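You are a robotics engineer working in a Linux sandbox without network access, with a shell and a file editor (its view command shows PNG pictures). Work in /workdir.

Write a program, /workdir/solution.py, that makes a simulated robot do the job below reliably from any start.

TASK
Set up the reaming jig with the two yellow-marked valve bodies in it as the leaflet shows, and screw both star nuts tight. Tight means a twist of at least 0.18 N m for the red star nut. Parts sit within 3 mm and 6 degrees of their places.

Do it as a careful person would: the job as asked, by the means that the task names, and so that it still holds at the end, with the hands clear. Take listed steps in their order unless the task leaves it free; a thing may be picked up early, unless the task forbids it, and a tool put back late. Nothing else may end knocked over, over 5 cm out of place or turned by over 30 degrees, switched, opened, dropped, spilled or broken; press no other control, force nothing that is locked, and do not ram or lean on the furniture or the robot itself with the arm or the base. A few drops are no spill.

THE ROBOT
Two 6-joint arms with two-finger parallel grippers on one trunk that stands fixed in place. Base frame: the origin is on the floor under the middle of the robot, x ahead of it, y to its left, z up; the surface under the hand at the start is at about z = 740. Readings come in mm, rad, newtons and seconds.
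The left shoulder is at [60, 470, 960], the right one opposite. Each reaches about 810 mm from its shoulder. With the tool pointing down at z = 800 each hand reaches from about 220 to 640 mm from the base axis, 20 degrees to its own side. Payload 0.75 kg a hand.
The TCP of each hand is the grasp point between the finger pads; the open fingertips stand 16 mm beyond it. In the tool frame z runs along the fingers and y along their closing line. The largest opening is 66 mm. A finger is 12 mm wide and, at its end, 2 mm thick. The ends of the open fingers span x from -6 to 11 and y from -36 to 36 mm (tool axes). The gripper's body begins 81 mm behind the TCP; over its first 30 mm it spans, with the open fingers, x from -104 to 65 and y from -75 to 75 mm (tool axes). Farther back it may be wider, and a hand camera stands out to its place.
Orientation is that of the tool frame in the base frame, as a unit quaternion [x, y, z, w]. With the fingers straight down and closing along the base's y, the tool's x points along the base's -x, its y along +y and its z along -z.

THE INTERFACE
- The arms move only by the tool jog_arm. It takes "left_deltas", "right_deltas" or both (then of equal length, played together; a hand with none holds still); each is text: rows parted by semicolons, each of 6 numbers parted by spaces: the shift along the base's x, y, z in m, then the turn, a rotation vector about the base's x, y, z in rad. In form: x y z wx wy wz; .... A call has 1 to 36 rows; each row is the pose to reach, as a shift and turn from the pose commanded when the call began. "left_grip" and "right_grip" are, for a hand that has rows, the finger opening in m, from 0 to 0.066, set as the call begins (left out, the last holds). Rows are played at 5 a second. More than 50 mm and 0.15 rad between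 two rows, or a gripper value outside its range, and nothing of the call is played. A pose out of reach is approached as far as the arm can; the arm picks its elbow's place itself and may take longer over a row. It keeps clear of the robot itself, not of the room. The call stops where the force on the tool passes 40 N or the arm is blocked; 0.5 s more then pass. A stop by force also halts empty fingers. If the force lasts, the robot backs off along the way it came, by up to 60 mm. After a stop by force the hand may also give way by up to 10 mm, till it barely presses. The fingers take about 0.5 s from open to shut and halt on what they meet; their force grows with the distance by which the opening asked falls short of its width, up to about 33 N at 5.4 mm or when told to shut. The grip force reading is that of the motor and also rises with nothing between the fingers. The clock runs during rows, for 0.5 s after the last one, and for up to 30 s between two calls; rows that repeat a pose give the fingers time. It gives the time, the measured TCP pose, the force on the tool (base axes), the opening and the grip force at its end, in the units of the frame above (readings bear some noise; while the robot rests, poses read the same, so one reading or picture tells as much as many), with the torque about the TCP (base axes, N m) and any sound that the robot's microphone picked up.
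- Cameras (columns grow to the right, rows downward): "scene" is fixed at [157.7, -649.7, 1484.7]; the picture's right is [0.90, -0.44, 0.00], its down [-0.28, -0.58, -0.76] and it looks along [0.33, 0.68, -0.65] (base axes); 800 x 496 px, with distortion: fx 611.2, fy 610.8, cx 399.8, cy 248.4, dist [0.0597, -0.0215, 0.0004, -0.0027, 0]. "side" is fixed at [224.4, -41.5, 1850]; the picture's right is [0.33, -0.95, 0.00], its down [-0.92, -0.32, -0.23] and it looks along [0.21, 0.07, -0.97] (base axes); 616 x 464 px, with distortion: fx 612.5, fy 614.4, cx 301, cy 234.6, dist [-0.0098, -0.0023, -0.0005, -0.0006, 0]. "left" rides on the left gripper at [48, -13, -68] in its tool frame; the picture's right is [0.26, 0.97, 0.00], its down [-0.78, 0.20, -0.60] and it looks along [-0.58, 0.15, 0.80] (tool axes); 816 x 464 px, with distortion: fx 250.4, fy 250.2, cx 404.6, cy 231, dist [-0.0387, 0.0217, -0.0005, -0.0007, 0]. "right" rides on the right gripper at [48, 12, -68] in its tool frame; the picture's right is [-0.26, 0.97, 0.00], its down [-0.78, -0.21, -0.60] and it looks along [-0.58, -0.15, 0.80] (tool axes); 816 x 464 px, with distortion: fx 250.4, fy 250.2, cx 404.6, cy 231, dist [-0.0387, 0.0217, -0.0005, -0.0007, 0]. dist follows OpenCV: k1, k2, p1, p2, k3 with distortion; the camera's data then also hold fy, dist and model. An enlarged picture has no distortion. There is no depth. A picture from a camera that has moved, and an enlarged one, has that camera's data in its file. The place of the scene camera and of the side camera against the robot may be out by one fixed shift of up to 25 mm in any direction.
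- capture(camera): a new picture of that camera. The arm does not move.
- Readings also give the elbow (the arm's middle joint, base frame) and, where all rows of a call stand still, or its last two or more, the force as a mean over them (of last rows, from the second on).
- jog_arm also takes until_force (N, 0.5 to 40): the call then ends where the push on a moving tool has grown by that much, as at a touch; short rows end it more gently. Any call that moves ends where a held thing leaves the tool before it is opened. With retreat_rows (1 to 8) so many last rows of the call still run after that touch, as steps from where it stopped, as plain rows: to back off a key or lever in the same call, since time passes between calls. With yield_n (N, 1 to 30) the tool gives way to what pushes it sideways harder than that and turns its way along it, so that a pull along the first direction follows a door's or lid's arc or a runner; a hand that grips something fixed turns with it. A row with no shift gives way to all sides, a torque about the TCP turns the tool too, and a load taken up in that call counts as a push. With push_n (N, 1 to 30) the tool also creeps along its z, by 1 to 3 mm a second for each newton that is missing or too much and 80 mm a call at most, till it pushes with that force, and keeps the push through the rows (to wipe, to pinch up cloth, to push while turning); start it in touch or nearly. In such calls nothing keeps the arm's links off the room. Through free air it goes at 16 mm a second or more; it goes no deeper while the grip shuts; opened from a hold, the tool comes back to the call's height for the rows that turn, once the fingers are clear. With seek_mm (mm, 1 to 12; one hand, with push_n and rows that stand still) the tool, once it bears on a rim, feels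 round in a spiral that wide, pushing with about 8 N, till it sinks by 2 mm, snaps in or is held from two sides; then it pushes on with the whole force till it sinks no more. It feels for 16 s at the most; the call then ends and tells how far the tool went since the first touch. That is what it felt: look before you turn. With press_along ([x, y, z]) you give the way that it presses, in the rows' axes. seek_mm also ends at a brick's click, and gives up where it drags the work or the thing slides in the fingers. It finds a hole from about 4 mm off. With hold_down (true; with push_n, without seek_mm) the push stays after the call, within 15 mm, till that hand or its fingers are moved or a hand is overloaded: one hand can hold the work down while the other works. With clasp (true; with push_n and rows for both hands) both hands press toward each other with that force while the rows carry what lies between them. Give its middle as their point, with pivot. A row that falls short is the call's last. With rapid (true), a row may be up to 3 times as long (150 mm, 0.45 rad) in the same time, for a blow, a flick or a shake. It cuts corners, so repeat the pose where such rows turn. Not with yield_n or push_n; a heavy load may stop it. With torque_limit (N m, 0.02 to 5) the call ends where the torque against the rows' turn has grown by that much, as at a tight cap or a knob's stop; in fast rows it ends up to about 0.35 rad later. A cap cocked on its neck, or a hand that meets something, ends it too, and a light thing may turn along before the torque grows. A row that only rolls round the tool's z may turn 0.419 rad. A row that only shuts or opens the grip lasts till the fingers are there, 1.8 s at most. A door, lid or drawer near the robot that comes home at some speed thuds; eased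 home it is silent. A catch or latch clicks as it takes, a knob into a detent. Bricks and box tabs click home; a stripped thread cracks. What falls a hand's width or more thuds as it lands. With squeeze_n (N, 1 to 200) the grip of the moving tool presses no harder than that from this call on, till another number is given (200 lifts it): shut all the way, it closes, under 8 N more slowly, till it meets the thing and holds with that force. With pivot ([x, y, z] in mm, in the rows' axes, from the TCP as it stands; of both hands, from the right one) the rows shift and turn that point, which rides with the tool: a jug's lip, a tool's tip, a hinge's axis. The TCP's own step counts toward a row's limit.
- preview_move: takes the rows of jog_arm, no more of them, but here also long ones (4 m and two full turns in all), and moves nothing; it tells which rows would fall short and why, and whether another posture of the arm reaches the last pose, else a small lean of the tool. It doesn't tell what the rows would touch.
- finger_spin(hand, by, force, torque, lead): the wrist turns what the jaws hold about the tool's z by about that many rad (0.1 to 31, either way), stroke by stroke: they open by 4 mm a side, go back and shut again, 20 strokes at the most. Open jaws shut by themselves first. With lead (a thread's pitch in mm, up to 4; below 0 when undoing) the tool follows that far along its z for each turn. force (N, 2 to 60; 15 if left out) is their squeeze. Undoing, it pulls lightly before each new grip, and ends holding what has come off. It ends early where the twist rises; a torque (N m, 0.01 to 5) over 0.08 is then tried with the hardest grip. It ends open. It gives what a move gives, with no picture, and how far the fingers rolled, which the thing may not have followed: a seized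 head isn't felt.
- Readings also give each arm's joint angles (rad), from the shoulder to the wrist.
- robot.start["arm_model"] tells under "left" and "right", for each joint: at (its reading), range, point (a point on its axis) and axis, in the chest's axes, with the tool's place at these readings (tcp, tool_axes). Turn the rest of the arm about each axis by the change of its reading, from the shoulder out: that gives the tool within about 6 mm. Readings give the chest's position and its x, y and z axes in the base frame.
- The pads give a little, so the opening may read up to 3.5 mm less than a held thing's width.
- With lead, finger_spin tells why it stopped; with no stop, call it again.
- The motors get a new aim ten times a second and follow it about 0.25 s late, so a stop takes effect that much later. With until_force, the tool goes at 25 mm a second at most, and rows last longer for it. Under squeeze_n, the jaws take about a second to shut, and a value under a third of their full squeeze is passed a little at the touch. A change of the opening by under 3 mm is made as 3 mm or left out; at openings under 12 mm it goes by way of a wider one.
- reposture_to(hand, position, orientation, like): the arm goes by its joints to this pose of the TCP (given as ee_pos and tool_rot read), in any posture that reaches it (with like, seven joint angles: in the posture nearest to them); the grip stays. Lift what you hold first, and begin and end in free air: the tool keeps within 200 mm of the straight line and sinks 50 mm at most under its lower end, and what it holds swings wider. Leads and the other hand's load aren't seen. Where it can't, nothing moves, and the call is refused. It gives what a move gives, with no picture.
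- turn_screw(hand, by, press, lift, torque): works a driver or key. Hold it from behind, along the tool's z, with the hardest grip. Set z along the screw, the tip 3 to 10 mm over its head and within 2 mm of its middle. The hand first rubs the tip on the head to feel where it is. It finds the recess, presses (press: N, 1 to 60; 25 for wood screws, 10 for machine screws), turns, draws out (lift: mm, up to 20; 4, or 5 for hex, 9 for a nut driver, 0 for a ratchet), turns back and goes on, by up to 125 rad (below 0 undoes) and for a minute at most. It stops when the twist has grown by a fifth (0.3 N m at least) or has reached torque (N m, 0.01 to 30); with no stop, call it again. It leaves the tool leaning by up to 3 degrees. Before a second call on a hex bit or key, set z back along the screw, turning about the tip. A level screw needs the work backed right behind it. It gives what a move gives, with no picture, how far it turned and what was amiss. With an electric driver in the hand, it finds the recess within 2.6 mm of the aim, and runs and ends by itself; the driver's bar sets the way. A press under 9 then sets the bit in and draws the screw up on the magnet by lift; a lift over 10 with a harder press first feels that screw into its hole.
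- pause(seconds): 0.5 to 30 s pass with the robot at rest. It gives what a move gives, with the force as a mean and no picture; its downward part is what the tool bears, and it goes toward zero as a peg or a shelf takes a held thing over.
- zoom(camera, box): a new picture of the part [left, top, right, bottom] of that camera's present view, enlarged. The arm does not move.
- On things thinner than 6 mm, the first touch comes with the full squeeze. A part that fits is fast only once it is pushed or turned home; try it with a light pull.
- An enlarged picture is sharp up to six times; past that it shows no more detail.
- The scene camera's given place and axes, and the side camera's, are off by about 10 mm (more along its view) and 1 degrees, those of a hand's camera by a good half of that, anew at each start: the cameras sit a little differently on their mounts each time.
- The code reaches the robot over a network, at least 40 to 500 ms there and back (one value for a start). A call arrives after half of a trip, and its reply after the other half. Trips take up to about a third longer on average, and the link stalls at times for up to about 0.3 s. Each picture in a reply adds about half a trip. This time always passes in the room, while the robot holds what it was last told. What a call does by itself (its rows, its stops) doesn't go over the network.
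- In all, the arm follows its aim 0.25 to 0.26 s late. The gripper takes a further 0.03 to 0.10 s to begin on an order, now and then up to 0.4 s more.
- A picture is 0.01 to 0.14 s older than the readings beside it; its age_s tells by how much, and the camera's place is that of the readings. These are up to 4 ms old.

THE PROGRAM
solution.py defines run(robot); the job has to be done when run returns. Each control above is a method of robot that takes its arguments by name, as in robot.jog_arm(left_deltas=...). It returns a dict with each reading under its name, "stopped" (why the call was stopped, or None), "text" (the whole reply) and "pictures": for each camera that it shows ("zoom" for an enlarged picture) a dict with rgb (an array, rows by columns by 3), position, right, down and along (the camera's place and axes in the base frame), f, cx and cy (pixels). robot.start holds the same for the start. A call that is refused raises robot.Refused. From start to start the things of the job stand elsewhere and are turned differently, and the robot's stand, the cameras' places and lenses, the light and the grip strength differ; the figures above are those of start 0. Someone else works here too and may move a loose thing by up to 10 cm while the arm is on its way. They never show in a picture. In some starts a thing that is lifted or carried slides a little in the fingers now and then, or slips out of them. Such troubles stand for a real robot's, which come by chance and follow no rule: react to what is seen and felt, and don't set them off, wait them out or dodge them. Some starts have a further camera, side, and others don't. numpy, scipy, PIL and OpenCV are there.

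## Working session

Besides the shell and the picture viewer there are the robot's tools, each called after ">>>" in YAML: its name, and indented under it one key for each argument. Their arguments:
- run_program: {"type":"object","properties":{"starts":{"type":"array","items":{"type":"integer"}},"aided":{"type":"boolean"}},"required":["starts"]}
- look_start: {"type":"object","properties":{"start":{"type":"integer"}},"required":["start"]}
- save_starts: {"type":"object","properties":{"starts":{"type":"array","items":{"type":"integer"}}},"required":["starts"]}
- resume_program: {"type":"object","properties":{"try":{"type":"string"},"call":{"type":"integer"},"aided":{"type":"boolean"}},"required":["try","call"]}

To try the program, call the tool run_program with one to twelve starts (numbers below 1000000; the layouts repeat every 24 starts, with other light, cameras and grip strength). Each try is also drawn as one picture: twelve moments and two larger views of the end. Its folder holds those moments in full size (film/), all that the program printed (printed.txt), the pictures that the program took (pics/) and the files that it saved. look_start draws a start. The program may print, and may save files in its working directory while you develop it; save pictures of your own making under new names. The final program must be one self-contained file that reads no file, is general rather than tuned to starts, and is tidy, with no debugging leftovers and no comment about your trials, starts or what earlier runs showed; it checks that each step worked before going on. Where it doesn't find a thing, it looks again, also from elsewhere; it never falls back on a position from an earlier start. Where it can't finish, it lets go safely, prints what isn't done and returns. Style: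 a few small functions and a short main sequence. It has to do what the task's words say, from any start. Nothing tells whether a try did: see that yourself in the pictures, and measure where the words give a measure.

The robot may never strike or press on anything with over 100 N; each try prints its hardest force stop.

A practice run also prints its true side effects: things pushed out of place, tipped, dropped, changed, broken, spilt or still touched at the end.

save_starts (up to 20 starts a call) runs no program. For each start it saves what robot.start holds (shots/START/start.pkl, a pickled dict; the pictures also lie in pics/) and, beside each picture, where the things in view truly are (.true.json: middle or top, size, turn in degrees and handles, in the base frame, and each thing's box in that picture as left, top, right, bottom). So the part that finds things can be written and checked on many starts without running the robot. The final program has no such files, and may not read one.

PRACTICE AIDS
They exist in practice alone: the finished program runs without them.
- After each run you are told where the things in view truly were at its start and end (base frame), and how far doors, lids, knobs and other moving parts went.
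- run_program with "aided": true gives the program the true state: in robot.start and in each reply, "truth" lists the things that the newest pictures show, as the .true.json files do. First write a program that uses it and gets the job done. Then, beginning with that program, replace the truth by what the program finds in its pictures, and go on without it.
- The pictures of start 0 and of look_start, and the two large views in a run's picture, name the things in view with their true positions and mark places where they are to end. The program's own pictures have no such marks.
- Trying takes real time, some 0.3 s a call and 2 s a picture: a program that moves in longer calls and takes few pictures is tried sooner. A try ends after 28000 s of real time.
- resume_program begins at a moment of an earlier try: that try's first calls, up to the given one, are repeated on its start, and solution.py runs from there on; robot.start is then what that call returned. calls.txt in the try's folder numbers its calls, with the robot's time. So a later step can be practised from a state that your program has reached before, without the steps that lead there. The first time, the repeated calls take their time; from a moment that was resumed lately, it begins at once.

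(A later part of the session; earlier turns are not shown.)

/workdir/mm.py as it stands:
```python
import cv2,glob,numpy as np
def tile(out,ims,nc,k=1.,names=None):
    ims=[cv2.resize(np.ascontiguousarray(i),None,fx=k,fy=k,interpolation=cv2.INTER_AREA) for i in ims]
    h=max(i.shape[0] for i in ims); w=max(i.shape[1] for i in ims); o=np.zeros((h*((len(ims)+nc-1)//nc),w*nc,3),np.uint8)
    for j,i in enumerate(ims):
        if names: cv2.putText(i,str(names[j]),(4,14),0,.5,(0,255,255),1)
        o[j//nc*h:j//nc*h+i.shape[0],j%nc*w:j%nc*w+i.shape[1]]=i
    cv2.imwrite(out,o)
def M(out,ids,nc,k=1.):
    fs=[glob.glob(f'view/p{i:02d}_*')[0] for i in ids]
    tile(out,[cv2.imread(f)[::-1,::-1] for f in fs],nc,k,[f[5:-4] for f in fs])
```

>>> run_program:
  starts: [212,213,214,215,216,217,218,219,220,221,222,223]

```text
start 212: the program ran to its end; ended at 1970 s after 1001 calls; force stops 0; side effects: none; picture: runs/040_start212/film.png
truly, at the start (base frame, mm): black vee block middle [632.0, 268.0, 753.0], turned 50.0 degrees; black vee block middle [296.0, 49.0, 753.0], turned -140.0 degrees; black vee block middle [329.0, 360.0, 753.0], turned 69.0 degrees; black vee block middle [448.0, 83.0, 753.0], turned 68.0 degrees; black vee block middle [663.0, 162.0, 753.0], turned -157.0 degrees; black vee block middle [479.0, 379.0, 753.0], turned 102.0 degrees; blue bridge plate middle [369.0, 159.0, 746.0], turned -84.0 degrees; yellow-marked valve body middle [613.0, -16.0, 765.0], turned 95.0 degrees; guide pillar middle [616.0, 469.0, 789.0], turned -94.0 degrees; knurled guide bush middle [548.0, -234.0, 751.0], turned 36.0 degrees; thick brass washer middle [463.0, -185.0, 744.0], turned -48.0 degrees; yellow-marked valve body middle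 [656.0, 91.0, 765.0], turned 99.0 degrees; guide pillar middle [613.0, 419.0, 789.0], turned -94.0 degrees; knurled guide bush middle [487.0, -46.0, 751.0], turned 4.0 degrees; thick brass washer middle [296.0, 171.0, 744.0], turned -177.0 degrees; red star nut middle [633.0, -122.0, 750.0], turned -84.0 degrees
truly, at the end (base frame, mm): black vee block middle [520.0, 73.0, 766.0], turned 0.0 degrees; black vee block middle [520.0, 227.0, 766.0], turned 0.0 degrees; black vee block middle [493.0, 100.0, 766.0], turned -90.0 degrees; black vee block middle [520.0, 173.0, 766.0], turned -180.0 degrees; black vee block middle [493.0, 200.0, 766.0], turned -90.0 degrees; black vee block middle [521.0, 127.0, 766.0], turned 0.0 degrees; blue bridge plate middle [520.0, 150.0, 829.0], turned -90.0 degrees; yellow-marked valve body middle [508.0, 200.0, 798.0], turned -90.0 degrees; guide pillar middle [520.0, 282.0, 791.0], turned -179.0 degrees; knurled guide bush middle [520.0, 200.0, 836.0], turned 107.0 degrees; thick brass washer middle [521.0, 252.0, 839.0], turned 0.0 degrees; yellow-marked valve body middle [509.0, 100.0, 798.0], turned -90.0 degrees; guide pillar middle [520.0, 18.0, 792.0], turned 106.0 degrees; knurled guide bush middle [520.0, 100.0, 835.0], turned 44.0 degrees; thick brass washer middle [520.0, 49.0, 839.0], turned 52.0 degrees; red star nut middle [520.0, 48.0, 853.0], turned 84.0 degrees

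start 213: the program ran to its end; ended at 1709 s after 851 calls; force stops 0; side effects: none; picture: runs/040_start213/film.png
truly, at the start (base frame, mm): black vee block middle [327.0, 157.0, 753.0], turned -76.0 degrees; black vee block middle [387.0, 85.0, 753.0], turned 95.0 degrees; black vee block middle [537.0, 175.0, 753.0], turned 53.0 degrees; black vee block middle [416.0, 34.0, 753.0], turned 149.0 degrees; black vee block middle [473.0, 181.0, 753.0], turned 160.0 degrees; black vee block middle [429.0, 114.0, 753.0], turned -130.0 degrees; blue bridge plate middle [329.0, -94.0, 746.0], turned 92.0 degrees; yellow-marked valve body middle [638.0, -82.0, 765.0], turned 83.0 degrees; guide pillar middle [587.0, 291.0, 789.0], turned -101.0 degrees; knurled guide bush middle [411.0, -197.0, 751.0], turned -24.0 degrees; thick brass washer middle [363.0, -319.0, 744.0], turned 149.0 degrees; yellow-marked valve body middle [351.0, -472.0, 765.0], turned -3.0 degrees; guide pillar middle [577.0, 242.0, 789.0], turned -101.0 degrees; knurled guide bush middle [544.0, -334.0, 751.0], turned 96.0 degrees; thick brass washer middle [487.0, -377.0, 744.0], turned -15.0 degrees; red star nut middle [517.0, -266.0, 750.0], turned 101.0 degrees
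truly, at the end (base frame, mm): black vee block middle [520.0, 27.0, 766.0], turned 0.0 degrees; black vee block middle [520.0, -127.0, 766.0], turned 0.0 degrees; black vee block middle [493.0, 0.0, 766.0], turned 90.0 degrees; black vee block middle [520.0, -73.0, 766.0], turned -180.0 degrees; black vee block middle [493.0, -100.0, 766.0], turned -90.0 degrees; black vee block middle [520.0, -27.0, 766.0], turned -180.0 degrees; blue bridge plate middle [521.0, -50.0, 829.0], turned -90.0 degrees; yellow-marked valve body middle [508.0, -100.0, 798.0], turned -90.0 degrees; guide pillar middle [520.0, -182.0, 792.0], turned -105.0 degrees; knurled guide bush middle [521.0, 0.0, 836.0], turned 118.0 degrees; thick brass washer middle [520.0, 51.0, 839.0], turned 47.0 degrees; yellow-marked valve body middle [508.0, 1.0, 798.0], turned -90.0 degrees; guide pillar middle [520.0, 82.0, 792.0], turned -134.0 degrees; knurled guide bush middle [521.0, -100.0, 835.0], turned 117.0 degrees; thick brass washer middle [521.0, -152.0, 839.0], turned 36.0 degrees; red star nut middle [520.0, 52.0, 853.0], turned 27.0 degrees

start 214: the program ran to its end; ended at 1728 s after 838 calls; force stops 0; side effects: none; picture: runs/040_start214/film.png
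truly, at the start (base frame, mm): black vee block middle [346.0, 296.0, 753.0], turned 52.0 degrees; black vee block middle [309.0, 239.0, 753.0], turned -80.0 degrees; black vee block middle [430.0, 292.0, 753.0], turned 128.0 degrees; black vee block middle [304.0, 24.0, 753.0], turned -106.0 degrees; black vee block middle [495.0, 334.0, 753.0], turned -124.0 degrees; black vee block middle [463.0, 482.0, 753.0], turned 157.0 degrees; blue bridge plate middle [402.0, 69.0, 746.0], turned -92.0 degrees; yellow-marked valve body middle [653.0, -154.0, 765.0], turned 34.0 degrees; guide pillar middle [569.0, 297.0, 789.0], turned -55.0 degrees; knurled guide bush middle [672.0, -350.0, 751.0], turned 19.0 degrees; thick brass washer middle [531.0, -291.0, 744.0], turned 71.0 degrees; yellow-marked valve body middle [369.0, -402.0, 765.0], turned 15.0 degrees; guide pillar middle [598.0, 256.0, 789.0], turned -55.0 degrees; knurled guide bush middle [601.0, 61.0, 751.0], turned 68.0 degrees; thick brass washer middle [453.0, -299.0, 744.0], turned 52.0 degrees; red star nut middle [336.0, -121.0, 750.0], turned -118.0 degrees
truly, at the end (base frame, mm): black vee block middle [520.0, 73.0, 766.0], turned -180.0 degrees; black vee block middle [520.0, 27.0, 766.0], turned 0.0 degrees; black vee block middle [520.0, -27.0, 766.0], turned 0.0 degrees; black vee block middle [493.0, 1.0, 766.0], turned -90.0 degrees; black vee block middle [493.0, 100.0, 766.0], turned 90.0 degrees; black vee block middle [520.0, 127.0, 766.0], turned -180.0 degrees; blue bridge plate middle [521.0, 50.0, 829.0], turned -90.0 degrees; yellow-marked valve body middle [509.0, 0.0, 798.0], turned -90.0 degrees; guide pillar middle [520.0, -82.0, 792.0], turned -89.0 degrees; knurled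 guide bush middle [521.0, 99.0, 836.0], turned 80.0 degrees; thick brass washer middle [521.0, 152.0, 839.0], turned 123.0 degrees; yellow-marked valve body middle [508.0, 100.0, 798.0], turned -90.0 degrees; guide pillar middle [520.0, 182.0, 791.0], turned -120.0 degrees; knurled guide bush middle [521.0, 0.0, 835.0], turned 69.0 degrees; thick brass washer middle [520.0, -52.0, 839.0], turned 134.0 degrees; red star nut middle [520.0, 152.0, 853.0], turned -102.0 degrees

start 215: the program ran to its end; ended at 1840 s after 825 calls; force stops 0; side effects: none; picture: runs/040_start215/film.png
truly, at the start (base frame, mm): black vee block middle [427.0, 106.0, 753.0], turned -172.0 degrees; black vee block middle [498.0, 410.0, 753.0], turned -93.0 degrees; black vee block middle [530.0, 297.0, 753.0], turned 80.0 degrees; black vee block middle [432.0, -66.0, 753.0], turned 15.0 degrees; black vee block middle [485.0, 285.0, 753.0], turned 12.0 degrees; black vee block middle [399.0, 471.0, 753.0], turned -71.0 degrees; blue bridge plate middle [370.0, 50.0, 746.0], turned -89.0 degrees; yellow-marked valve body middle [635.0, -96.0, 765.0], turned -1.0 degrees; guide pillar middle [598.0, 239.0, 789.0], turned -64.0 degrees; knurled guide bush middle [311.0, -36.0, 751.0], turned 12.0 degrees; thick brass washer middle [392.0, 263.0, 744.0], turned 147.0 degrees; yellow-marked valve body middle [360.0, -296.0, 765.0], turned 127.0 degrees; guide pillar middle [621.0, 194.0, 789.0], turned -64.0 degrees; knurled guide bush middle [523.0, -413.0, 751.0], turned -117.0 degrees; thick brass washer middle [425.0, 35.0, 744.0], turned -166.0 degrees; red star nut middle [578.0, -344.0, 750.0], turned -16.0 degrees
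truly, at the end (base frame, mm): black vee block middle [493.0, 0.0, 766.0], turned 90.0 degrees; black vee block middle [520.0, 127.0, 766.0], turned -180.0 degrees; black vee block middle [493.0, 100.0, 766.0], turned -90.0 degrees; black vee block middle [520.0, -27.0, 766.0], turned 0.0 degrees; black vee block middle [520.0, 27.0, 766.0], turned 0.0 degrees; black vee block middle [520.0, 73.0, 766.0], turned 0.0 degrees; blue bridge plate middle [521.0, 51.0, 829.0], turned -90.0 degrees; yellow-marked valve body middle [508.0, 0.0, 798.0], turned -90.0 degrees; guide pillar middle [520.0, -82.0, 792.0], turned 15.0 degrees; knurled guide bush middle [521.0, 100.0, 836.0], turned 125.0 degrees; thick brass washer middle [521.0, 152.0, 839.0], turned 88.0 degrees; yellow-marked valve body middle [508.0, 100.0, 798.0], turned -90.0 degrees; guide pillar middle [520.0, 182.0, 792.0], turned -96.0 degrees; knurled guide bush middle [520.0, 1.0, 835.0], turned -147.0 degrees; thick brass washer middle [520.0, -52.0, 839.0], turned -166.0 degrees; red star nut middle [520.0, -52.0, 853.0], turned 163.0 degrees

start 216: the program ran to its end; ended at 1813 s after 766 calls; force stops 0; side effects: none; picture: runs/040_start216/film.png
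truly, at the start (base frame, mm): black vee block middle [440.0, 266.0, 753.0], turned -36.0 degrees; black vee block middle [339.0, 455.0, 753.0], turned -50.0 degrees; black vee block middle [586.0, 361.0, 753.0], turned -173.0 degrees; black vee block middle [396.0, 320.0, 753.0], turned -159.0 degrees; black vee block middle [584.0, 189.0, 753.0], turned -132.0 degrees; black vee block middle [559.0, 239.0, 753.0], turned -32.0 degrees; blue bridge plate middle [321.0, 114.0, 746.0], turned 66.0 degrees; yellow-marked valve body middle [676.0, -318.0, 765.0], turned -8.0 degrees; guide pillar middle [510.0, 345.0, 789.0], turned -90.0 degrees; knurled guide bush middle [519.0, -195.0, 751.0], turned 137.0 degrees; thick brass washer middle [404.0, -147.0, 744.0], turned 130.0 degrees; yellow-marked valve body middle [589.0, -61.0, 765.0], turned -95.0 degrees; guide pillar middle [510.0, 295.0, 789.0], turned -90.0 degrees; knurled guide bush middle [349.0, -209.0, 751.0], turned 164.0 degrees; thick brass washer middle [326.0, -117.0, 744.0], turned 162.0 degrees; red star nut middle [409.0, -257.0, 750.0], turned 25.0 degrees
truly, at the end (base frame, mm): black vee block middle [471.0, 27.0, 766.0], turned 180.0 degrees; black vee block middle [470.0, -27.0, 766.0], turned 0.0 degrees; black vee block middle [443.0, 100.0, 766.0], turned 90.0 degrees; black vee block middle [470.0, 73.0, 766.0], turned 0.0 degrees; black vee block middle [470.0, 127.0, 766.0], turned 0.0 degrees; black vee block middle [443.0, 0.0, 766.0], turned -90.0 degrees; blue bridge plate middle [470.0, 51.0, 829.0], turned 90.0 degrees; yellow-marked valve body middle [458.0, 100.0, 798.0], turned -90.0 degrees; guide pillar middle [470.0, -82.0, 792.0], turned -97.0 degrees; knurled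 guide bush middle [471.0, 1.0, 835.0], turned 160.0 degrees; thick brass washer middle [470.0, -52.0, 839.0], turned 160.0 degrees; yellow-marked valve body middle [459.0, 0.0, 798.0], turned -90.0 degrees; guide pillar middle [470.0, 182.0, 792.0], turned -157.0 degrees; knurled guide bush middle [470.0, 101.0, 836.0], turned 49.0 degrees; thick brass washer middle [471.0, 153.0, 839.0], turned 178.0 degrees; red star nut middle [470.0, -52.0, 853.0], turned -142.0 degrees

start 217: the program ran to its end; ended at 1641 s after 851 calls; force stops 0; side effects: none; picture: runs/040_start217/film.png
truly, at the start (base frame, mm): black vee block middle [293.0, 398.0, 753.0], turned 46.0 degrees; black vee block middle [277.0, 334.0, 753.0], turned 38.0 degrees; black vee block middle [395.0, 322.0, 753.0], turned -154.0 degrees; black vee block middle [572.0, 189.0, 753.0], turned 48.0 degrees; black vee block middle [583.0, 247.0, 753.0], turned 165.0 degrees; black vee block middle [544.0, 300.0, 753.0], turned -92.0 degrees; blue bridge plate middle [307.0, 146.0, 746.0], turned 107.0 degrees; yellow-marked valve body middle [591.0, 118.0, 765.0], turned 158.0 degrees; guide pillar middle [486.0, 402.0, 789.0], turned -114.0 degrees; knurled guide bush middle [371.0, -340.0, 751.0], turned -121.0 degrees; thick brass washer middle [325.0, -41.0, 744.0], turned -75.0 degrees; yellow-marked valve body middle [495.0, -199.0, 765.0], turned -69.0 degrees; guide pillar middle [465.0, 356.0, 789.0], turned -114.0 degrees; knurled guide bush middle [573.0, -258.0, 751.0], turned 154.0 degrees; thick brass washer middle [268.0, -274.0, 744.0], turned -80.0 degrees; red star nut middle [399.0, -130.0, 750.0], turned 37.0 degrees
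truly, at the end (base frame, mm): black vee block middle [470.0, 123.0, 766.0], turned -180.0 degrees; black vee block middle [470.0, 178.0, 766.0], turned 0.0 degrees; black vee block middle [470.0, 78.0, 766.0], turned -180.0 degrees; black vee block middle [470.0, 23.0, 766.0], turned 0.0 degrees; black vee block middle [443.0, 51.0, 766.0], turned 90.0 degrees; black vee block middle [443.0, 150.0, 766.0], turned 90.0 degrees; blue bridge plate middle [471.0, 100.0, 829.0], turned 90.0 degrees; yellow-marked valve body middle [458.0, 150.0, 798.0], turned -90.0 degrees; guide pillar middle [470.0, 232.0, 791.0], turned 167.0 degrees; knurled guide bush middle [471.0, 150.0, 836.0], turned 176.0 degrees; thick brass washer middle [471.0, -2.0, 839.0], turned -122.0 degrees; yellow-marked valve body middle [459.0, 51.0, 798.0], turned -90.0 degrees; guide pillar middle [470.0, -32.0, 792.0], turned -14.0 degrees; knurled guide bush middle [471.0, 50.0, 835.0], turned -96.0 degrees; thick brass washer middle [471.0, 202.0, 839.0], turned -116.0 degrees; red star nut middle [470.0, 202.0, 853.0], turned 58.0 degrees

start 218: the program ran to its end; ended at 1907 s after 885 calls; force stops 0; side effects: none; picture: runs/040_start218/film.png
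truly, at the start (base frame, mm): black vee block middle [407.0, 309.0, 753.0], turned -144.0 degrees; black vee block middle [408.0, 178.0, 753.0], turned 175.0 degrees; black vee block middle [621.0, 234.0, 753.0], turned -79.0 degrees; black vee block middle [626.0, 166.0, 753.0], turned 52.0 degrees; black vee block middle [325.0, 189.0, 753.0], turned 52.0 degrees; black vee block middle [358.0, 385.0, 753.0], turned 12.0 degrees; blue bridge plate middle [395.0, -37.0, 746.0], turned -75.0 degrees; yellow-marked valve body middle [633.0, 37.0, 765.0], turned 159.0 degrees; guide pillar middle [535.0, 361.0, 789.0], turned -98.0 degrees; knurled guide bush middle [568.0, -153.0, 751.0], turned 133.0 degrees; thick brass washer middle [549.0, -412.0, 744.0], turned -97.0 degrees; yellow-marked valve body middle [477.0, -297.0, 765.0], turned 11.0 degrees; guide pillar middle [528.0, 312.0, 789.0], turned -98.0 degrees; knurled guide bush middle [376.0, -226.0, 751.0], turned 166.0 degrees; thick brass washer middle [607.0, -57.0, 744.0], turned -131.0 degrees; red star nut middle [300.0, 23.0, 750.0], turned 115.0 degrees
truly, at the end (base frame, mm): black vee block middle [520.0, 127.0, 766.0], turned 180.0 degrees; black vee block middle [520.0, -26.0, 766.0], turned 180.0 degrees; black vee block middle [520.0, 28.0, 766.0], turned 180.0 degrees; black vee block middle [493.0, 100.0, 766.0], turned 90.0 degrees; black vee block middle [493.0, 0.0, 766.0], turned 90.0 degrees; black vee block middle [520.0, 73.0, 766.0], turned 180.0 degrees; blue bridge plate middle [520.0, 51.0, 829.0], turned -90.0 degrees; yellow-marked valve body middle [508.0, 0.0, 798.0], turned -90.0 degrees; guide pillar middle [520.0, -81.0, 792.0], turned -89.0 degrees; knurled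 guide bush middle [520.0, 1.0, 836.0], turned 95.0 degrees; thick brass washer middle [520.0, 152.0, 839.0], turned -37.0 degrees; yellow-marked valve body middle [508.0, 100.0, 798.0], turned -90.0 degrees; guide pillar middle [520.0, 182.0, 792.0], turned -164.0 degrees; knurled guide bush middle [520.0, 101.0, 835.0], turned 173.0 degrees; thick brass washer middle [519.0, -52.0, 839.0], turned -132.0 degrees; red star nut middle [520.0, -52.0, 853.0], turned 69.0 degrees

start 219: the program ran to its end; ended at 1919 s after 817 calls; force stops 0; side effects: none; picture: runs/040_start219/film.png
truly, at the start (base frame, mm): black vee block middle [558.0, 126.0, 753.0], turned 141.0 degrees; black vee block middle [480.0, 412.0, 753.0], turned -133.0 degrees; black vee block middle [393.0, 347.0, 753.0], turned 140.0 degrees; black vee block middle [299.0, 192.0, 753.0], turned 51.0 degrees; black vee block middle [320.0, 438.0, 753.0], turned 49.0 degrees; black vee block middle [419.0, 228.0, 753.0], turned 152.0 degrees; blue bridge plate middle [314.0, 11.0, 746.0], turned 113.0 degrees; yellow-marked valve body middle [462.0, -202.0, 765.0], turned 91.0 degrees; guide pillar middle [570.0, 312.0, 789.0], turned -100.0 degrees; knurled guide bush middle [460.0, -331.0, 751.0], turned -101.0 degrees; thick brass washer middle [567.0, 12.0, 744.0], turned -175.0 degrees; yellow-marked valve body middle [697.0, -163.0, 765.0], turned 118.0 degrees; guide pillar middle [561.0, 263.0, 789.0], turned -100.0 degrees; knurled guide bush middle [542.0, -232.0, 751.0], turned -71.0 degrees; thick brass washer middle [342.0, -342.0, 744.0], turned 8.0 degrees; red star nut middle [389.0, -356.0, 750.0], turned 84.0 degrees
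truly, at the end (base frame, mm): black vee block middle [443.0, 50.0, 766.0], turned -90.0 degrees; black vee block middle [443.0, -49.0, 766.0], turned 90.0 degrees; black vee block middle [470.0, -77.0, 766.0], turned -180.0 degrees; black vee block middle [470.0, 23.0, 766.0], turned -180.0 degrees; black vee block middle [470.0, 77.0, 766.0], turned -180.0 degrees; black vee block middle [470.0, -23.0, 766.0], turned -180.0 degrees; blue bridge plate middle [471.0, 0.0, 829.0], turned 90.0 degrees; yellow-marked valve body middle [458.0, 51.0, 798.0], turned -90.0 degrees; guide pillar middle [470.0, 132.0, 792.0], turned -106.0 degrees; knurled guide bush middle [471.0, 50.0, 836.0], turned 143.0 degrees; thick brass washer middle [471.0, 102.0, 839.0], turned -118.0 degrees; yellow-marked valve body middle [458.0, -49.0, 798.0], turned -90.0 degrees; guide pillar middle [470.0, -132.0, 792.0], turned -112.0 degrees; knurled guide bush middle [471.0, -49.0, 835.0], turned -56.0 degrees; thick brass washer middle [470.0, -102.0, 839.0], turned 128.0 degrees; red star nut middle [470.0, 102.0, 853.0], turned -120.0 degrees

start 220: the program ran to its end; ended at 2126 s after 873 calls; force stops 0; side effects: none; picture: runs/040_start220/film.png
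truly, at the start (base frame, mm): black vee block middle [369.0, 46.0, 753.0], turned -142.0 degrees; black vee block middle [392.0, 232.0, 753.0], turned 11.0 degrees; black vee block middle [395.0, 142.0, 753.0], turned 124.0 degrees; black vee block middle [616.0, -79.0, 753.0], turned 112.0 degrees; black vee block middle [442.0, 281.0, 753.0], turned 0.0 degrees; black vee block middle [353.0, 141.0, 753.0], turned 70.0 degrees; blue bridge plate middle [380.0, -154.0, 746.0], turned -86.0 degrees; yellow-marked valve body middle [593.0, -169.0, 765.0], turned -151.0 degrees; guide pillar middle [624.0, 258.0, 789.0], turned -77.0 degrees; knurled guide bush middle [444.0, -124.0, 751.0], turned 137.0 degrees; thick brass washer middle [485.0, -300.0, 744.0], turned 146.0 degrees; yellow-marked valve body middle [723.0, -403.0, 765.0], turned -28.0 degrees; guide pillar middle [635.0, 210.0, 789.0], turned -77.0 degrees; knurled guide bush middle [464.0, -354.0, 751.0], turned 125.0 degrees; thick brass washer middle [460.0, -451.0, 744.0], turned 79.0 degrees; red star nut middle [309.0, -144.0, 750.0], turned 19.0 degrees
truly, at the end (base frame, mm): black vee block middle [520.0, -127.0, 766.0], turned -179.0 degrees; black vee block middle [520.0, 27.0, 766.0], turned 1.0 degrees; black vee block middle [520.0, -73.0, 766.0], turned 1.0 degrees; black vee block middle [493.0, 0.0, 766.0], turned 90.0 degrees; black vee block middle [493.0, -100.0, 766.0], turned -89.0 degrees; black vee block middle [520.0, -27.0, 766.0], turned 1.0 degrees; blue bridge plate middle [521.0, -50.0, 829.0], turned 90.0 degrees; yellow-marked valve body middle [508.0, -99.0, 798.0], turned -89.0 degrees; guide pillar middle [520.0, -182.0, 791.0], turned -97.0 degrees; knurled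 guide bush middle [521.0, -100.0, 835.0], turned 173.0 degrees; thick brass washer middle [521.0, -152.0, 839.0], turned -179.0 degrees; yellow-marked valve body middle [508.0, 1.0, 798.0], turned -89.0 degrees; guide pillar middle [520.0, 82.0, 792.0], turned -114.0 degrees; knurled guide bush middle [521.0, 0.0, 836.0], turned 6.0 degrees; thick brass washer middle [520.0, 52.0, 839.0], turned 31.0 degrees; red star nut middle [520.0, -152.0, 853.0], turned 118.0 degrees

start 221: the program ran to its end; ended at 2035 s after 987 calls; force stops 0; side effects: none; picture: runs/040_start221/film.png
truly, at the start (base frame, mm): black vee block middle [475.0, 329.0, 753.0], turned 99.0 degrees; black vee block middle [606.0, 92.0, 753.0], turned 79.0 degrees; black vee block middle [390.0, 161.0, 753.0], turned -93.0 degrees; black vee block middle [607.0, -75.0, 753.0], turned 131.0 degrees; black vee block middle [328.0, 117.0, 753.0], turned -65.0 degrees; black vee block middle [443.0, 66.0, 753.0], turned -122.0 degrees; blue bridge plate middle [396.0, -127.0, 746.0], turned 91.0 degrees; yellow-marked valve body middle [557.0, -307.0, 765.0], turned 158.0 degrees; guide pillar middle [542.0, 244.0, 789.0], turned -99.0 degrees; knurled guide bush middle [614.0, -135.0, 751.0], turned 60.0 degrees; thick brass washer middle [623.0, -207.0, 744.0], turned 150.0 degrees; yellow-marked valve body middle [503.0, -422.0, 765.0], turned -148.0 degrees; guide pillar middle [535.0, 195.0, 789.0], turned -99.0 degrees; knurled guide bush middle [327.0, -218.0, 751.0], turned -88.0 degrees; thick brass washer middle [312.0, -316.0, 744.0], turned 5.0 degrees; red star nut middle [397.0, -492.0, 750.0], turned -59.0 degrees
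truly, at the end (base frame, mm): black vee block middle [520.0, -127.0, 766.0], turned 0.0 degrees; black vee block middle [493.0, 0.0, 766.0], turned -90.0 degrees; black vee block middle [520.0, 27.0, 766.0], turned 0.0 degrees; black vee block middle [493.0, -100.0, 766.0], turned 90.0 degrees; black vee block middle [520.0, -73.0, 766.0], turned 0.0 degrees; black vee block middle [520.0, -27.0, 766.0], turned -180.0 degrees; blue bridge plate middle [520.0, -50.0, 829.0], turned 90.0 degrees; yellow-marked valve body middle [508.0, -100.0, 798.0], turned -90.0 degrees; guide pillar middle [520.0, -182.0, 791.0], turned -137.0 degrees; knurled guide bush middle [520.0, -100.0, 835.0], turned 120.0 degrees; thick brass washer middle [520.0, -151.0, 839.0], turned 178.0 degrees; yellow-marked valve body middle [508.0, 1.0, 798.0], turned -90.0 degrees; guide pillar middle [520.0, 82.0, 792.0], turned -118.0 degrees; knurled guide bush middle [521.0, 0.0, 836.0], turned 67.0 degrees; thick brass washer middle [521.0, 52.0, 839.0], turned -96.0 degrees; red star nut middle [520.0, 52.0, 853.0], turned -166.0 degrees

start 222: the program ran to its end; ended at 1995 s after 927 calls; force stops 0; side effects: none; picture: runs/040_start222/film.png
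truly, at the start (base frame, mm): black vee block middle [397.0, 274.0, 753.0], turned -125.0 degrees; black vee block middle [389.0, 425.0, 753.0], turned -139.0 degrees; black vee block middle [437.0, 460.0, 753.0], turned -24.0 degrees; black vee block middle [491.0, 306.0, 753.0], turned -40.0 degrees; black vee block middle [309.0, 195.0, 753.0], turned -42.0 degrees; black vee block middle [486.0, 244.0, 753.0], turned 39.0 degrees; blue bridge plate middle [404.0, 40.0, 746.0], turned -83.0 degrees; yellow-marked valve body middle [645.0, -244.0, 765.0], turned 149.0 degrees; guide pillar middle [635.0, 331.0, 789.0], turned -111.0 degrees; knurled guide bush middle [323.0, -46.0, 751.0], turned 176.0 degrees; thick brass washer middle [441.0, -291.0, 744.0], turned -160.0 degrees; yellow-marked valve body middle [451.0, -377.0, 765.0], turned 151.0 degrees; guide pillar middle [617.0, 284.0, 789.0], turned -111.0 degrees; knurled guide bush middle [359.0, -181.0, 751.0], turned 76.0 degrees; thick brass washer middle [513.0, -139.0, 744.0], turned -69.0 degrees; red star nut middle [506.0, -263.0, 750.0], turned 118.0 degrees
truly, at the end (base frame, mm): black vee block middle [520.0, 127.0, 766.0], turned 0.0 degrees; black vee block middle [493.0, 100.0, 766.0], turned 90.0 degrees; black vee block middle [520.0, 27.0, 766.0], turned -180.0 degrees; black vee block middle [521.0, -27.0, 766.0], turned -180.0 degrees; black vee block middle [520.0, 73.0, 766.0], turned 180.0 degrees; black vee block middle [493.0, 0.0, 766.0], turned 90.0 degrees; blue bridge plate middle [520.0, 50.0, 829.0], turned -90.0 degrees; yellow-marked valve body middle [509.0, 0.0, 798.0], turned -90.0 degrees; guide pillar middle [520.0, 182.0, 791.0], turned 172.0 degrees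; knurled guide bush middle [521.0, 100.0, 836.0], turned -170.0 degrees; thick brass washer middle [521.0, 152.0, 839.0], turned -88.0 degrees; yellow-marked valve body middle [508.0, 100.0, 798.0], turned -90.0 degrees; guide pillar middle [520.0, -82.0, 791.0], turned -157.0 degrees; knurled guide bush middle [521.0, 0.0, 835.0], turned -177.0 degrees; thick brass washer middle [521.0, -52.0, 839.0], turned -92.0 degrees; red star nut middle [520.0, 152.0, 853.0], turned 170.0 degrees

start 223: the program ran to its end; ended at 2196 s after 1057 calls; force stops 0; side effects: none; picture: runs/040_start223/film.png
truly, at the start (base frame, mm): black vee block middle [338.0, 211.0, 753.0], turned -23.0 degrees; black vee block middle [624.0, 265.0, 753.0], turned -160.0 degrees; black vee block middle [382.0, 127.0, 753.0], turned -14.0 degrees; black vee block middle [620.0, -239.0, 753.0], turned 9.0 degrees; black vee block middle [526.0, 213.0, 753.0], turned -65.0 degrees; black vee block middle [574.0, 60.0, 753.0], turned -87.0 degrees; blue bridge plate middle [370.0, -150.0, 746.0], turned -89.0 degrees; yellow-marked valve body middle [724.0, -294.0, 765.0], turned 6.0 degrees; guide pillar middle [464.0, 105.0, 789.0], turned -104.0 degrees; knurled guide bush middle [700.0, -421.0, 751.0], turned -63.0 degrees; thick brass washer middle [649.0, -329.0, 744.0], turned -133.0 degrees; yellow-marked valve body middle [431.0, -502.0, 765.0], turned 58.0 degrees; guide pillar middle [452.0, 57.0, 789.0], turned -104.0 degrees; knurled guide bush middle [309.0, -155.0, 751.0], turned -151.0 degrees; thick brass washer middle [381.0, -420.0, 744.0], turned 75.0 degrees; red star nut middle [378.0, -339.0, 750.0], turned -166.0 degrees
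truly, at the end (base frame, mm): black vee block middle [520.0, -173.0, 766.0], turned -180.0 degrees; black vee block middle [520.0, -127.0, 766.0], turned -180.0 degrees; black vee block middle [520.0, -227.0, 766.0], turned -180.0 degrees; black vee block middle [493.0, -200.0, 766.0], turned 90.0 degrees; black vee block middle [520.0, -73.0, 766.0], turned 0.0 degrees; black vee block middle [493.0, -100.0, 766.0], turned -90.0 degrees; blue bridge plate middle [521.0, -150.0, 830.0], turned -90.0 degrees; yellow-marked valve body middle [508.0, -200.0, 798.0], turned -90.0 degrees; guide pillar middle [520.0, -282.0, 791.0], turned -35.0 degrees; knurled guide bush middle [521.0, -200.0, 836.0], turned -46.0 degrees; thick brass washer middle [520.0, -252.0, 840.0], turned -100.0 degrees; yellow-marked valve body middle [508.0, -99.0, 798.0], turned -90.0 degrees; guide pillar middle [520.0, -18.0, 792.0], turned 172.0 degrees; knurled guide bush middle [521.0, -100.0, 836.0], turned -127.0 degrees; thick brass washer middle [520.0, -48.0, 840.0], turned -34.0 degrees; red star nut middle [520.0, -48.0, 861.0], turned 135.0 degrees
```

```bash
cd /workdir; for d in runs/040_start*; do echo "== ${d: -3}: $(grep -E 'NOTE (DONE|FAILED)' $d/log.txt | cut -c1-80)"; grep -E "TROUBLE|step back" $d/log.txt | cut -c1-110 | uniq -f2 | head -12; done
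```

```text
== 212:  997  1958 NOTE DONE
 237   371 TROUBLE the vee block is not in its seat
 521   895 TROUBLE the guide bush has gone
== 213:  846  1692 NOTE DONE
== 214:  834  1716 NOTE DONE
 145   270 TROUBLE the vee block has gone
== 215:  821  1827 NOTE DONE
 390   786 TROUBLE the guide bush has gone
== 216:  762  1799 NOTE DONE
  35    87 TROUBLE the vee block has gone
 298   637 TROUBLE the valve body lies otherwise
 430   929 TROUBLE stopped in row 7 (right hand): the held thing left the tool; the commanded pose is now the 
== 217:  847  1630 NOTE DONE
  35    78 TROUBLE the vee block has gone
== 218:  880  1891 NOTE DONE
  37    96 TROUBLE the valve body has gone
== 219:  813  1905 NOTE DONE
  35    95 TROUBLE the vee block has gone
  43   117 TROUBLE stopped in row 4 (left hand): the held thing left the tool; the commanded pose is now the m
 246   560 TROUBLE stopped in row 7 (left hand): the held thing left the tool; the commanded pose is now the m
 281   638 TROUBLE the guide pillar does not show
 522  1130 TROUBLE stopped in row 5 (left hand): the held thing left the tool; the commanded pose is now the m
== 220:  868  2107 NOTE DONE
  65   174 TROUBLE stopped in row 7 (left hand): the held thing left the tool; the commanded pose is now the m
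 221   546 TROUBLE the vee block has gone
 360   868 TROUBLE out of reach
 400   949 TROUBLE the valve body lies otherwise
== 221:  982  2020 NOTE DONE
  40    99 TROUBLE stopped in row 7 (left hand): the held thing left the tool; the commanded pose is now the m
 182   385 TROUBLE stopped in row 5 (right hand): the held thing left the tool; the commanded pose is now the 
 244   494 TROUBLE stopped in row 24 (right hand): the held thing left the tool; the commanded pose is now the
 472   939 TROUBLE the valve body lies otherwise
== 222:  923  1981 NOTE DONE
== 223: 1053  2180 NOTE FAILED no hand can take the star nut
 186   390 TROUBLE the vee block is not in its seat
 591  1139 TROUBLE the star nut is not in its seat
 815  1625 TROUBLE the star nut lies otherwise
 884  1793 TROUBLE the star nut does not show
 884  1793 NOTE step back star nut the star nut does not show
1053  2180 TROUBLE no hand can take the star nut
1053  2180 NOTE step back star nut no hand can take the star nut
1053  2180 TROUBLE no hand can take the star nut
1053  2180 NOTE step back star nut no hand can take the star nut
1053  2180 TROUBLE no hand can take the star nut
1053  2180 NOTE step back star nut no hand can take the star nut
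1053  2180 TROUBLE no hand can take the star nut
```

```bash
cd /workdir; awk '$1>=545' runs/040_start223/log.txt | grep -v -E "   cal |settle|no hand" | cut -c1-230 | head -90; ls runs/040_start223/s0[5-9]*.jpg runs/040_start223/s1*.jpg | wc -l
```

```text
 545  1062   gripped 22.70 24 [0.7 -1.7 -0.2]
 549  1069   in hand 0.81 [-0.1 -0.3 0.2] [-0.1 -2.4 0.0] 22.70
 562  1086   lower [-0.2 0.5 -35.6] [1.3 0.9 -26.8] [2.1 -0.8 -25.0] [-1.6 0.5 -24.7] [-0.3 -0.7 -25.9] [-0.9 -0.5 -23.8] [-0.6 -0.5 -21.8] [-0.4 -0.2 -19.9] [-0.5 -0.2 -17.7] [-1.2 -0.3 -16.0] [-0.9 -0.3 -11.8] [-1.1 -0.4 -7.5] [
 565  1089   seat 0.90 [-0.4 -0.1 0.2] 2.01
 565  1089 MOVE star nut <361.6 -500.6 738.2 y0.0 t0.1> [-102.0 10.0] <525.5 -50.8 850.9 y-87.2 t0.0> right 35 0.88 <369.7 -501.7 762.1 y172.5 t22.9> <523.8 -58.9 874.8 y77.8 t23.0>
 569  1099   fits 0.87 0.91 0.92
 569  1099   locate <361.6 -500.6 738.2 y0.0 t0.1> <362.1 -499.3 738.3 y0.0 t0.3> 0.87
 574  1107   gripped 32.50 35 [1.0 -0.5 0.1]
 578  1118   in hand 0.95 [-0.3 -0.4 0.4] [0.2 -0.3 0.1] 32.50
 586  1129   lower [2.4 1.8 -23.0] [1.0 0.8 -15.7] [1.2 0.9 -8.8] [-0.9 1.4 -5.2] [-1.9 0.6 -4.7] [-3.5 -0.5 -4.4] [-3.7 -0.9 -4.4] [-4.6 -2.2 -4.5] [-5.1 -2.7 -4.7]
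 589  1134   seat 0.39 [-2.4 4.7 9.6] 3.81
 591  1139   seat 0.35 [-4.7 3.6 14.6] 6.32
 591  1139 TROUBLE the star nut is not in its seat
 686  1349 MOVE star nut <397.7 -346.8 738.6 y0.0 t0.2> [-102.0 10.0] <525.5 -50.8 850.9 y-87.2 t0.0> right 35 0.88 <405.8 -346.8 762.4 y180.0 t22.9> <523.8 -58.9 874.8 y77.8 t23.0>
 691  1364   fits 0.90 0.89 0.93
 691  1364   locate <397.7 -346.8 738.6 y0.0 t0.2> <397.7 -348.3 738.3 y0.0 t0.2> 0.90
 694  1370   gripped 31.90 35 [1.7 -0.1 -0.6]
 698  1378   in hand 0.92 [-0.3 -0.5 0.7] [0.4 -0.2 0.2] 31.90
 711  1396   lower [3.2 1.0 -21.6] [2.3 1.4 -11.6] [-1.9 -0.8 -10.7] [0.3 1.4 -10.7] [-0.2 1.5 -10.9] [0.6 1.9 -9.7] [-0.3 -0.3 -10.1] [-0.2 1.7 -6.2] [-0.9 1.0 -4.5] [-1.4 0.4 -4.5] [-1.9 0.2 -4.4] [-1.8 0.1 -4.5] [-2.7 -0.9 -4.6
 714  1400   seat 0.43 [-3.5 2.5 10.3] 4.95
 716  1405   new star nut <605.1 92.6 740.8 y-0.0 t0.1> 778.95 []
 716  1405   seat 0.34 [-4.4 2.3 14.7] 5.56
 716  1405 TROUBLE the star nut is not in its seat
 812  1616 MOVE star nut <605.1 92.6 740.8 y-0.0 t0.1> relay <340.0 0.0 740.0 y0.0 t0.0> left 35 4.70 <595.9 95.1 764.0 y-15.0 t30.0> <344.7 8.2 763.2 y-120.0 t30.0>
 815  1625   fits 0.50 0.49 0.95
 815  1625   locate <605.1 92.6 740.8 y-0.0 t0.1> <605.1 92.2 757.7 y0.0 t0.3> 0.95
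 815  1625 TROUBLE the star nut lies otherwise
 862  1734 MOVE star nut <605.1 92.2 757.7 y127.2 t0.3> relay <340.0 9.9 756.4 y-90.0 t90.0> left 35 20.04 <601.7 98.1 759.4 y119.8 t44.7> <340.0 11.6 763.2 y-90.0 t45.0>
 867  1750   fits 0.81 0.81 0.48
 867  1750   locate <605.1 92.2 757.7 y127.2 t0.3> <605.8 90.6 759.0 y127.2 t0.9> 0.81
 870  1756   gripped 31.70 35 [-1.7 1.5 -1.5]
 874  1766   in hand 0.66 [-1.4 0.2 0.1] [0.4 0.2 -0.4] 31.70
 877  1771   lower [1.9 -1.0 -11.7] [0.1 0.1 -4.8] [0.2 -0.1 -3.0] [0.2 0.1 1.0]
 879  1775 MOVE star nut <339.8 9.8 755.4 y-0.2 t90.0> [-102.0 10.0] <525.5 -50.8 850.9 y-87.2 t0.0> right 35 5.74 <341.5 -6.4 768.6 y-93.1 t24.1> <512.9 -54.9 867.1 y17.8 t67.0>
 884  1793   fits 0.26 0.33 0.24
 884  1793   locate <339.8 9.8 755.4 y-0.2 t90.0> <339.0 9.9 756.4 y-7.1 t88.4> 0.26
 884  1793 TROUBLE the star nut does not show
 884  1793 NOTE step back star nut the star nut does not show
 896  1824 NOTE examined 2 0.67 <352.2 7.5 754.4 y-90.5 t89.9> [-1.0 0.0 0.0] 
 990  2047 MOVE star nut <352.2 7.5 754.4 y-90.5 t89.9> [-102.0 10.0] <525.5 -50.8 850.9 y-87.2 t0.0> right 35 6.24 <356.7 -11.6 766.1 y-106.0 t40.7> <513.1 -53.1 869.9 y10.3 t55.0>
 995  2064   fits 0.77 0.79 0.56
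 995  2064   locate <352.2 7.5 754.4 y-90.5 t89.9> <350.7 10.9 755.3 y89.8 t89.5> 0.77
1001  2074   gripped 32.30 35 [-0.7 0.6 0.1]
1005  2083   in hand 0.85 [-0.2 -0.3 0.8] [0.8 -0.1 1.2] 32.30
1011  2091   lower [0.2 0.7 -23.9] [2.2 1.3 -15.3] [0.3 1.5 -9.7] [-0.6 1.5 -8.7] [0.7 -1.5 -4.1] [0.4 -1.4 -2.4] [0.5 -0.7 2.2]
1014  2095   seat 0.90 [0.1 0.9 -2.4] 0.90
1053  2180   new star nut <702.1 -31.2 739.9 y0.0 t0.0> 1518.36 []
1057  2196 NOTE end
118
```

```bash
cd /workdir; cat tl.py crop.py | head -30; ls runs/040_start223/s05[4-9]*.jpg runs/040_start223/s07[01]*.jpg runs/040_start223/s069*.jpg; awk '$1>=500 && $1<=716' runs/040_start223/log.txt | grep -E "   cal |MOVE" | cut -c1-120 | sed -n '1,12p;$p'; grep -E "^ *(562|711) " runs/040_start223/log.txt | cut -c150-500
```

```text
import sys,glob,cv2
from mm import tile
# tl.py run nc scale crop(0/1) ids...
run,nc,k,crop=sys.argv[1],int(sys.argv[2]),float(sys.argv[3]),int(sys.argv[4])
fs=[f for i in sys.argv[5:] for f in sorted(glob.glob('/workdir/runs/%s/s%04d_*.jpg'%(run,int(i))))]
ims=[cv2.imread(f) for f in fs]
if crop: ims=[i[150:464,200:620] for i in ims]
tile('/workdir/view/a.png',ims,nc,k,[f.split('/')[-1][1:-4] for f in fs])
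# crop.py run id:x,y ... raw crops (picture rotated as in snaps) beside the snap
import sys,glob,cv2,numpy as np
from rec import load,unpack
from mm import tile
ims=[];names=[];cache={}
for a in sys.argv[3:]:
    run,n,*xy=a.split(':'); n=int(n)
    if run not in cache: cache[run]=load(run)
    raw=list(unpack(cache[run][n][2])['pictures'].values())[0]['rgb'][::-1,::-1,::-1]
    snap=cv2.imread(sorted(glob.glob('runs/%s/s%04d_*'%(run,n)))[-1])
    h=int(sys.argv[1]); x,y=map(int,xy[0].split(',')) if xy else (410,290)
    x,y=min(max(x,h),816-h),min(max(y,h),464-h)
    for im in (raw,snap): ims.append(cv2.resize(np.ascontiguousarray(im[y-h:y+h,x-h:x+h]),(320,320),interpolation=cv2.INTER_CUBIC)); names.append(str(n))
tile('/workdir/view/a.png',ims,int(sys.argv[2]),1.,names)
runs/040_start223/s0540_locate.jpg
runs/040_start223/s0549_above.jpg
runs/040_start223/s0565_seat.jpg
runs/040_start223/s0569_locate.jpg
runs/040_start223/s0578_above.jpg
runs/040_start223/s0589_seat.jpg
runs/040_start223/s0591_seat.jpg
runs/040_start223/s0594_search.jpg
runs/040_start223/s0598_search.jpg
runs/040_start223/s0691_locate.jpg
runs/040_start223/s0698_above.jpg
runs/040_start223/s0714_seat.jpg
runs/040_start223/s0716_seat.jpg
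runs/040_start223/s0719_search.jpg
 508   998    cal 0.61 [0.2 -0.6 0.8] [-0.1 -0.1 -0.0] 2.87
 508   998 MOVE washer <403.4 -429.9 739.1 y-0.0 t0.0> [-102.0 10.0] <525.5 -50.8 836.0 y-87.2 t0.0> right 24 0.94 <411.
 522  1027    cal 0.95 [0.1 -0.1 0.0] [0.4 0.0 0.1] 10.57
 536  1045    cal 0.88 [-0.1 -0.2 0.3] [0.4 0.1 0.0] 9.34
 536  1045 MOVE washer <667.5 -325.6 738.4 y0.0 t0.0> [102.0 10.0] <535.5 -254.6 836.0 y-87.2 t0.0> right 24 0.74 <667.2
 549  1069    cal 0.78 [0.4 0.0 -0.5] [0.1 -0.0 -0.1] 1.66
 565  1089    cal 0.66 [0.4 0.1 -0.1] [-0.1 -0.1 -0.0] 0.81
 565  1089 MOVE star nut <361.6 -500.6 738.2 y0.0 t0.1> [-102.0 10.0] <525.5 -50.8 850.9 y-87.2 t0.0> right 35 0.88 <369
 578  1118    cal 0.92 [0.1 0.1 -0.2] [0.5 -0.0 0.2] 12.96
 589  1134    cal 0.94 [0.1 0.2 0.4] [0.5 0.0 0.2] 15.34
 591  1139    cal 0.95 [-0.4 0.6 0.6] [0.4 0.0 0.3] 13.73
 594  1148    cal 0.68 [0.0 -0.3 0.5] [0.0 -0.1 0.1] 2.00
 716  1405    cal 0.96 [0.4 0.2 0.1] [0.4 -0.0 0.2] 9.21
2 -19.9] [-0.5 -0.2 -17.7] [-1.2 -0.3 -16.0] [-0.9 -0.3 -11.8] [-1.1 -0.4 -7.5] [-1.0 -0.1 -2.7] [-1.0 -0.3 1.1]
] [-0.9 1.0 -4.5] [-1.4 0.4 -4.5] [-1.9 0.2 -4.4] [-1.8 0.1 -4.5] [-2.7 -0.9 -4.6] [-2.8 -0.9 -4.5]
```

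```bash
cd /workdir; python crop.py 90 4 040_start223:578:410,270 040_start223:589:410,290 040_start223:591:410,290 040_start223:698:410,270 040_start223:714:410,290 040_start223:1014:410,290
```

```text
(no output)
```

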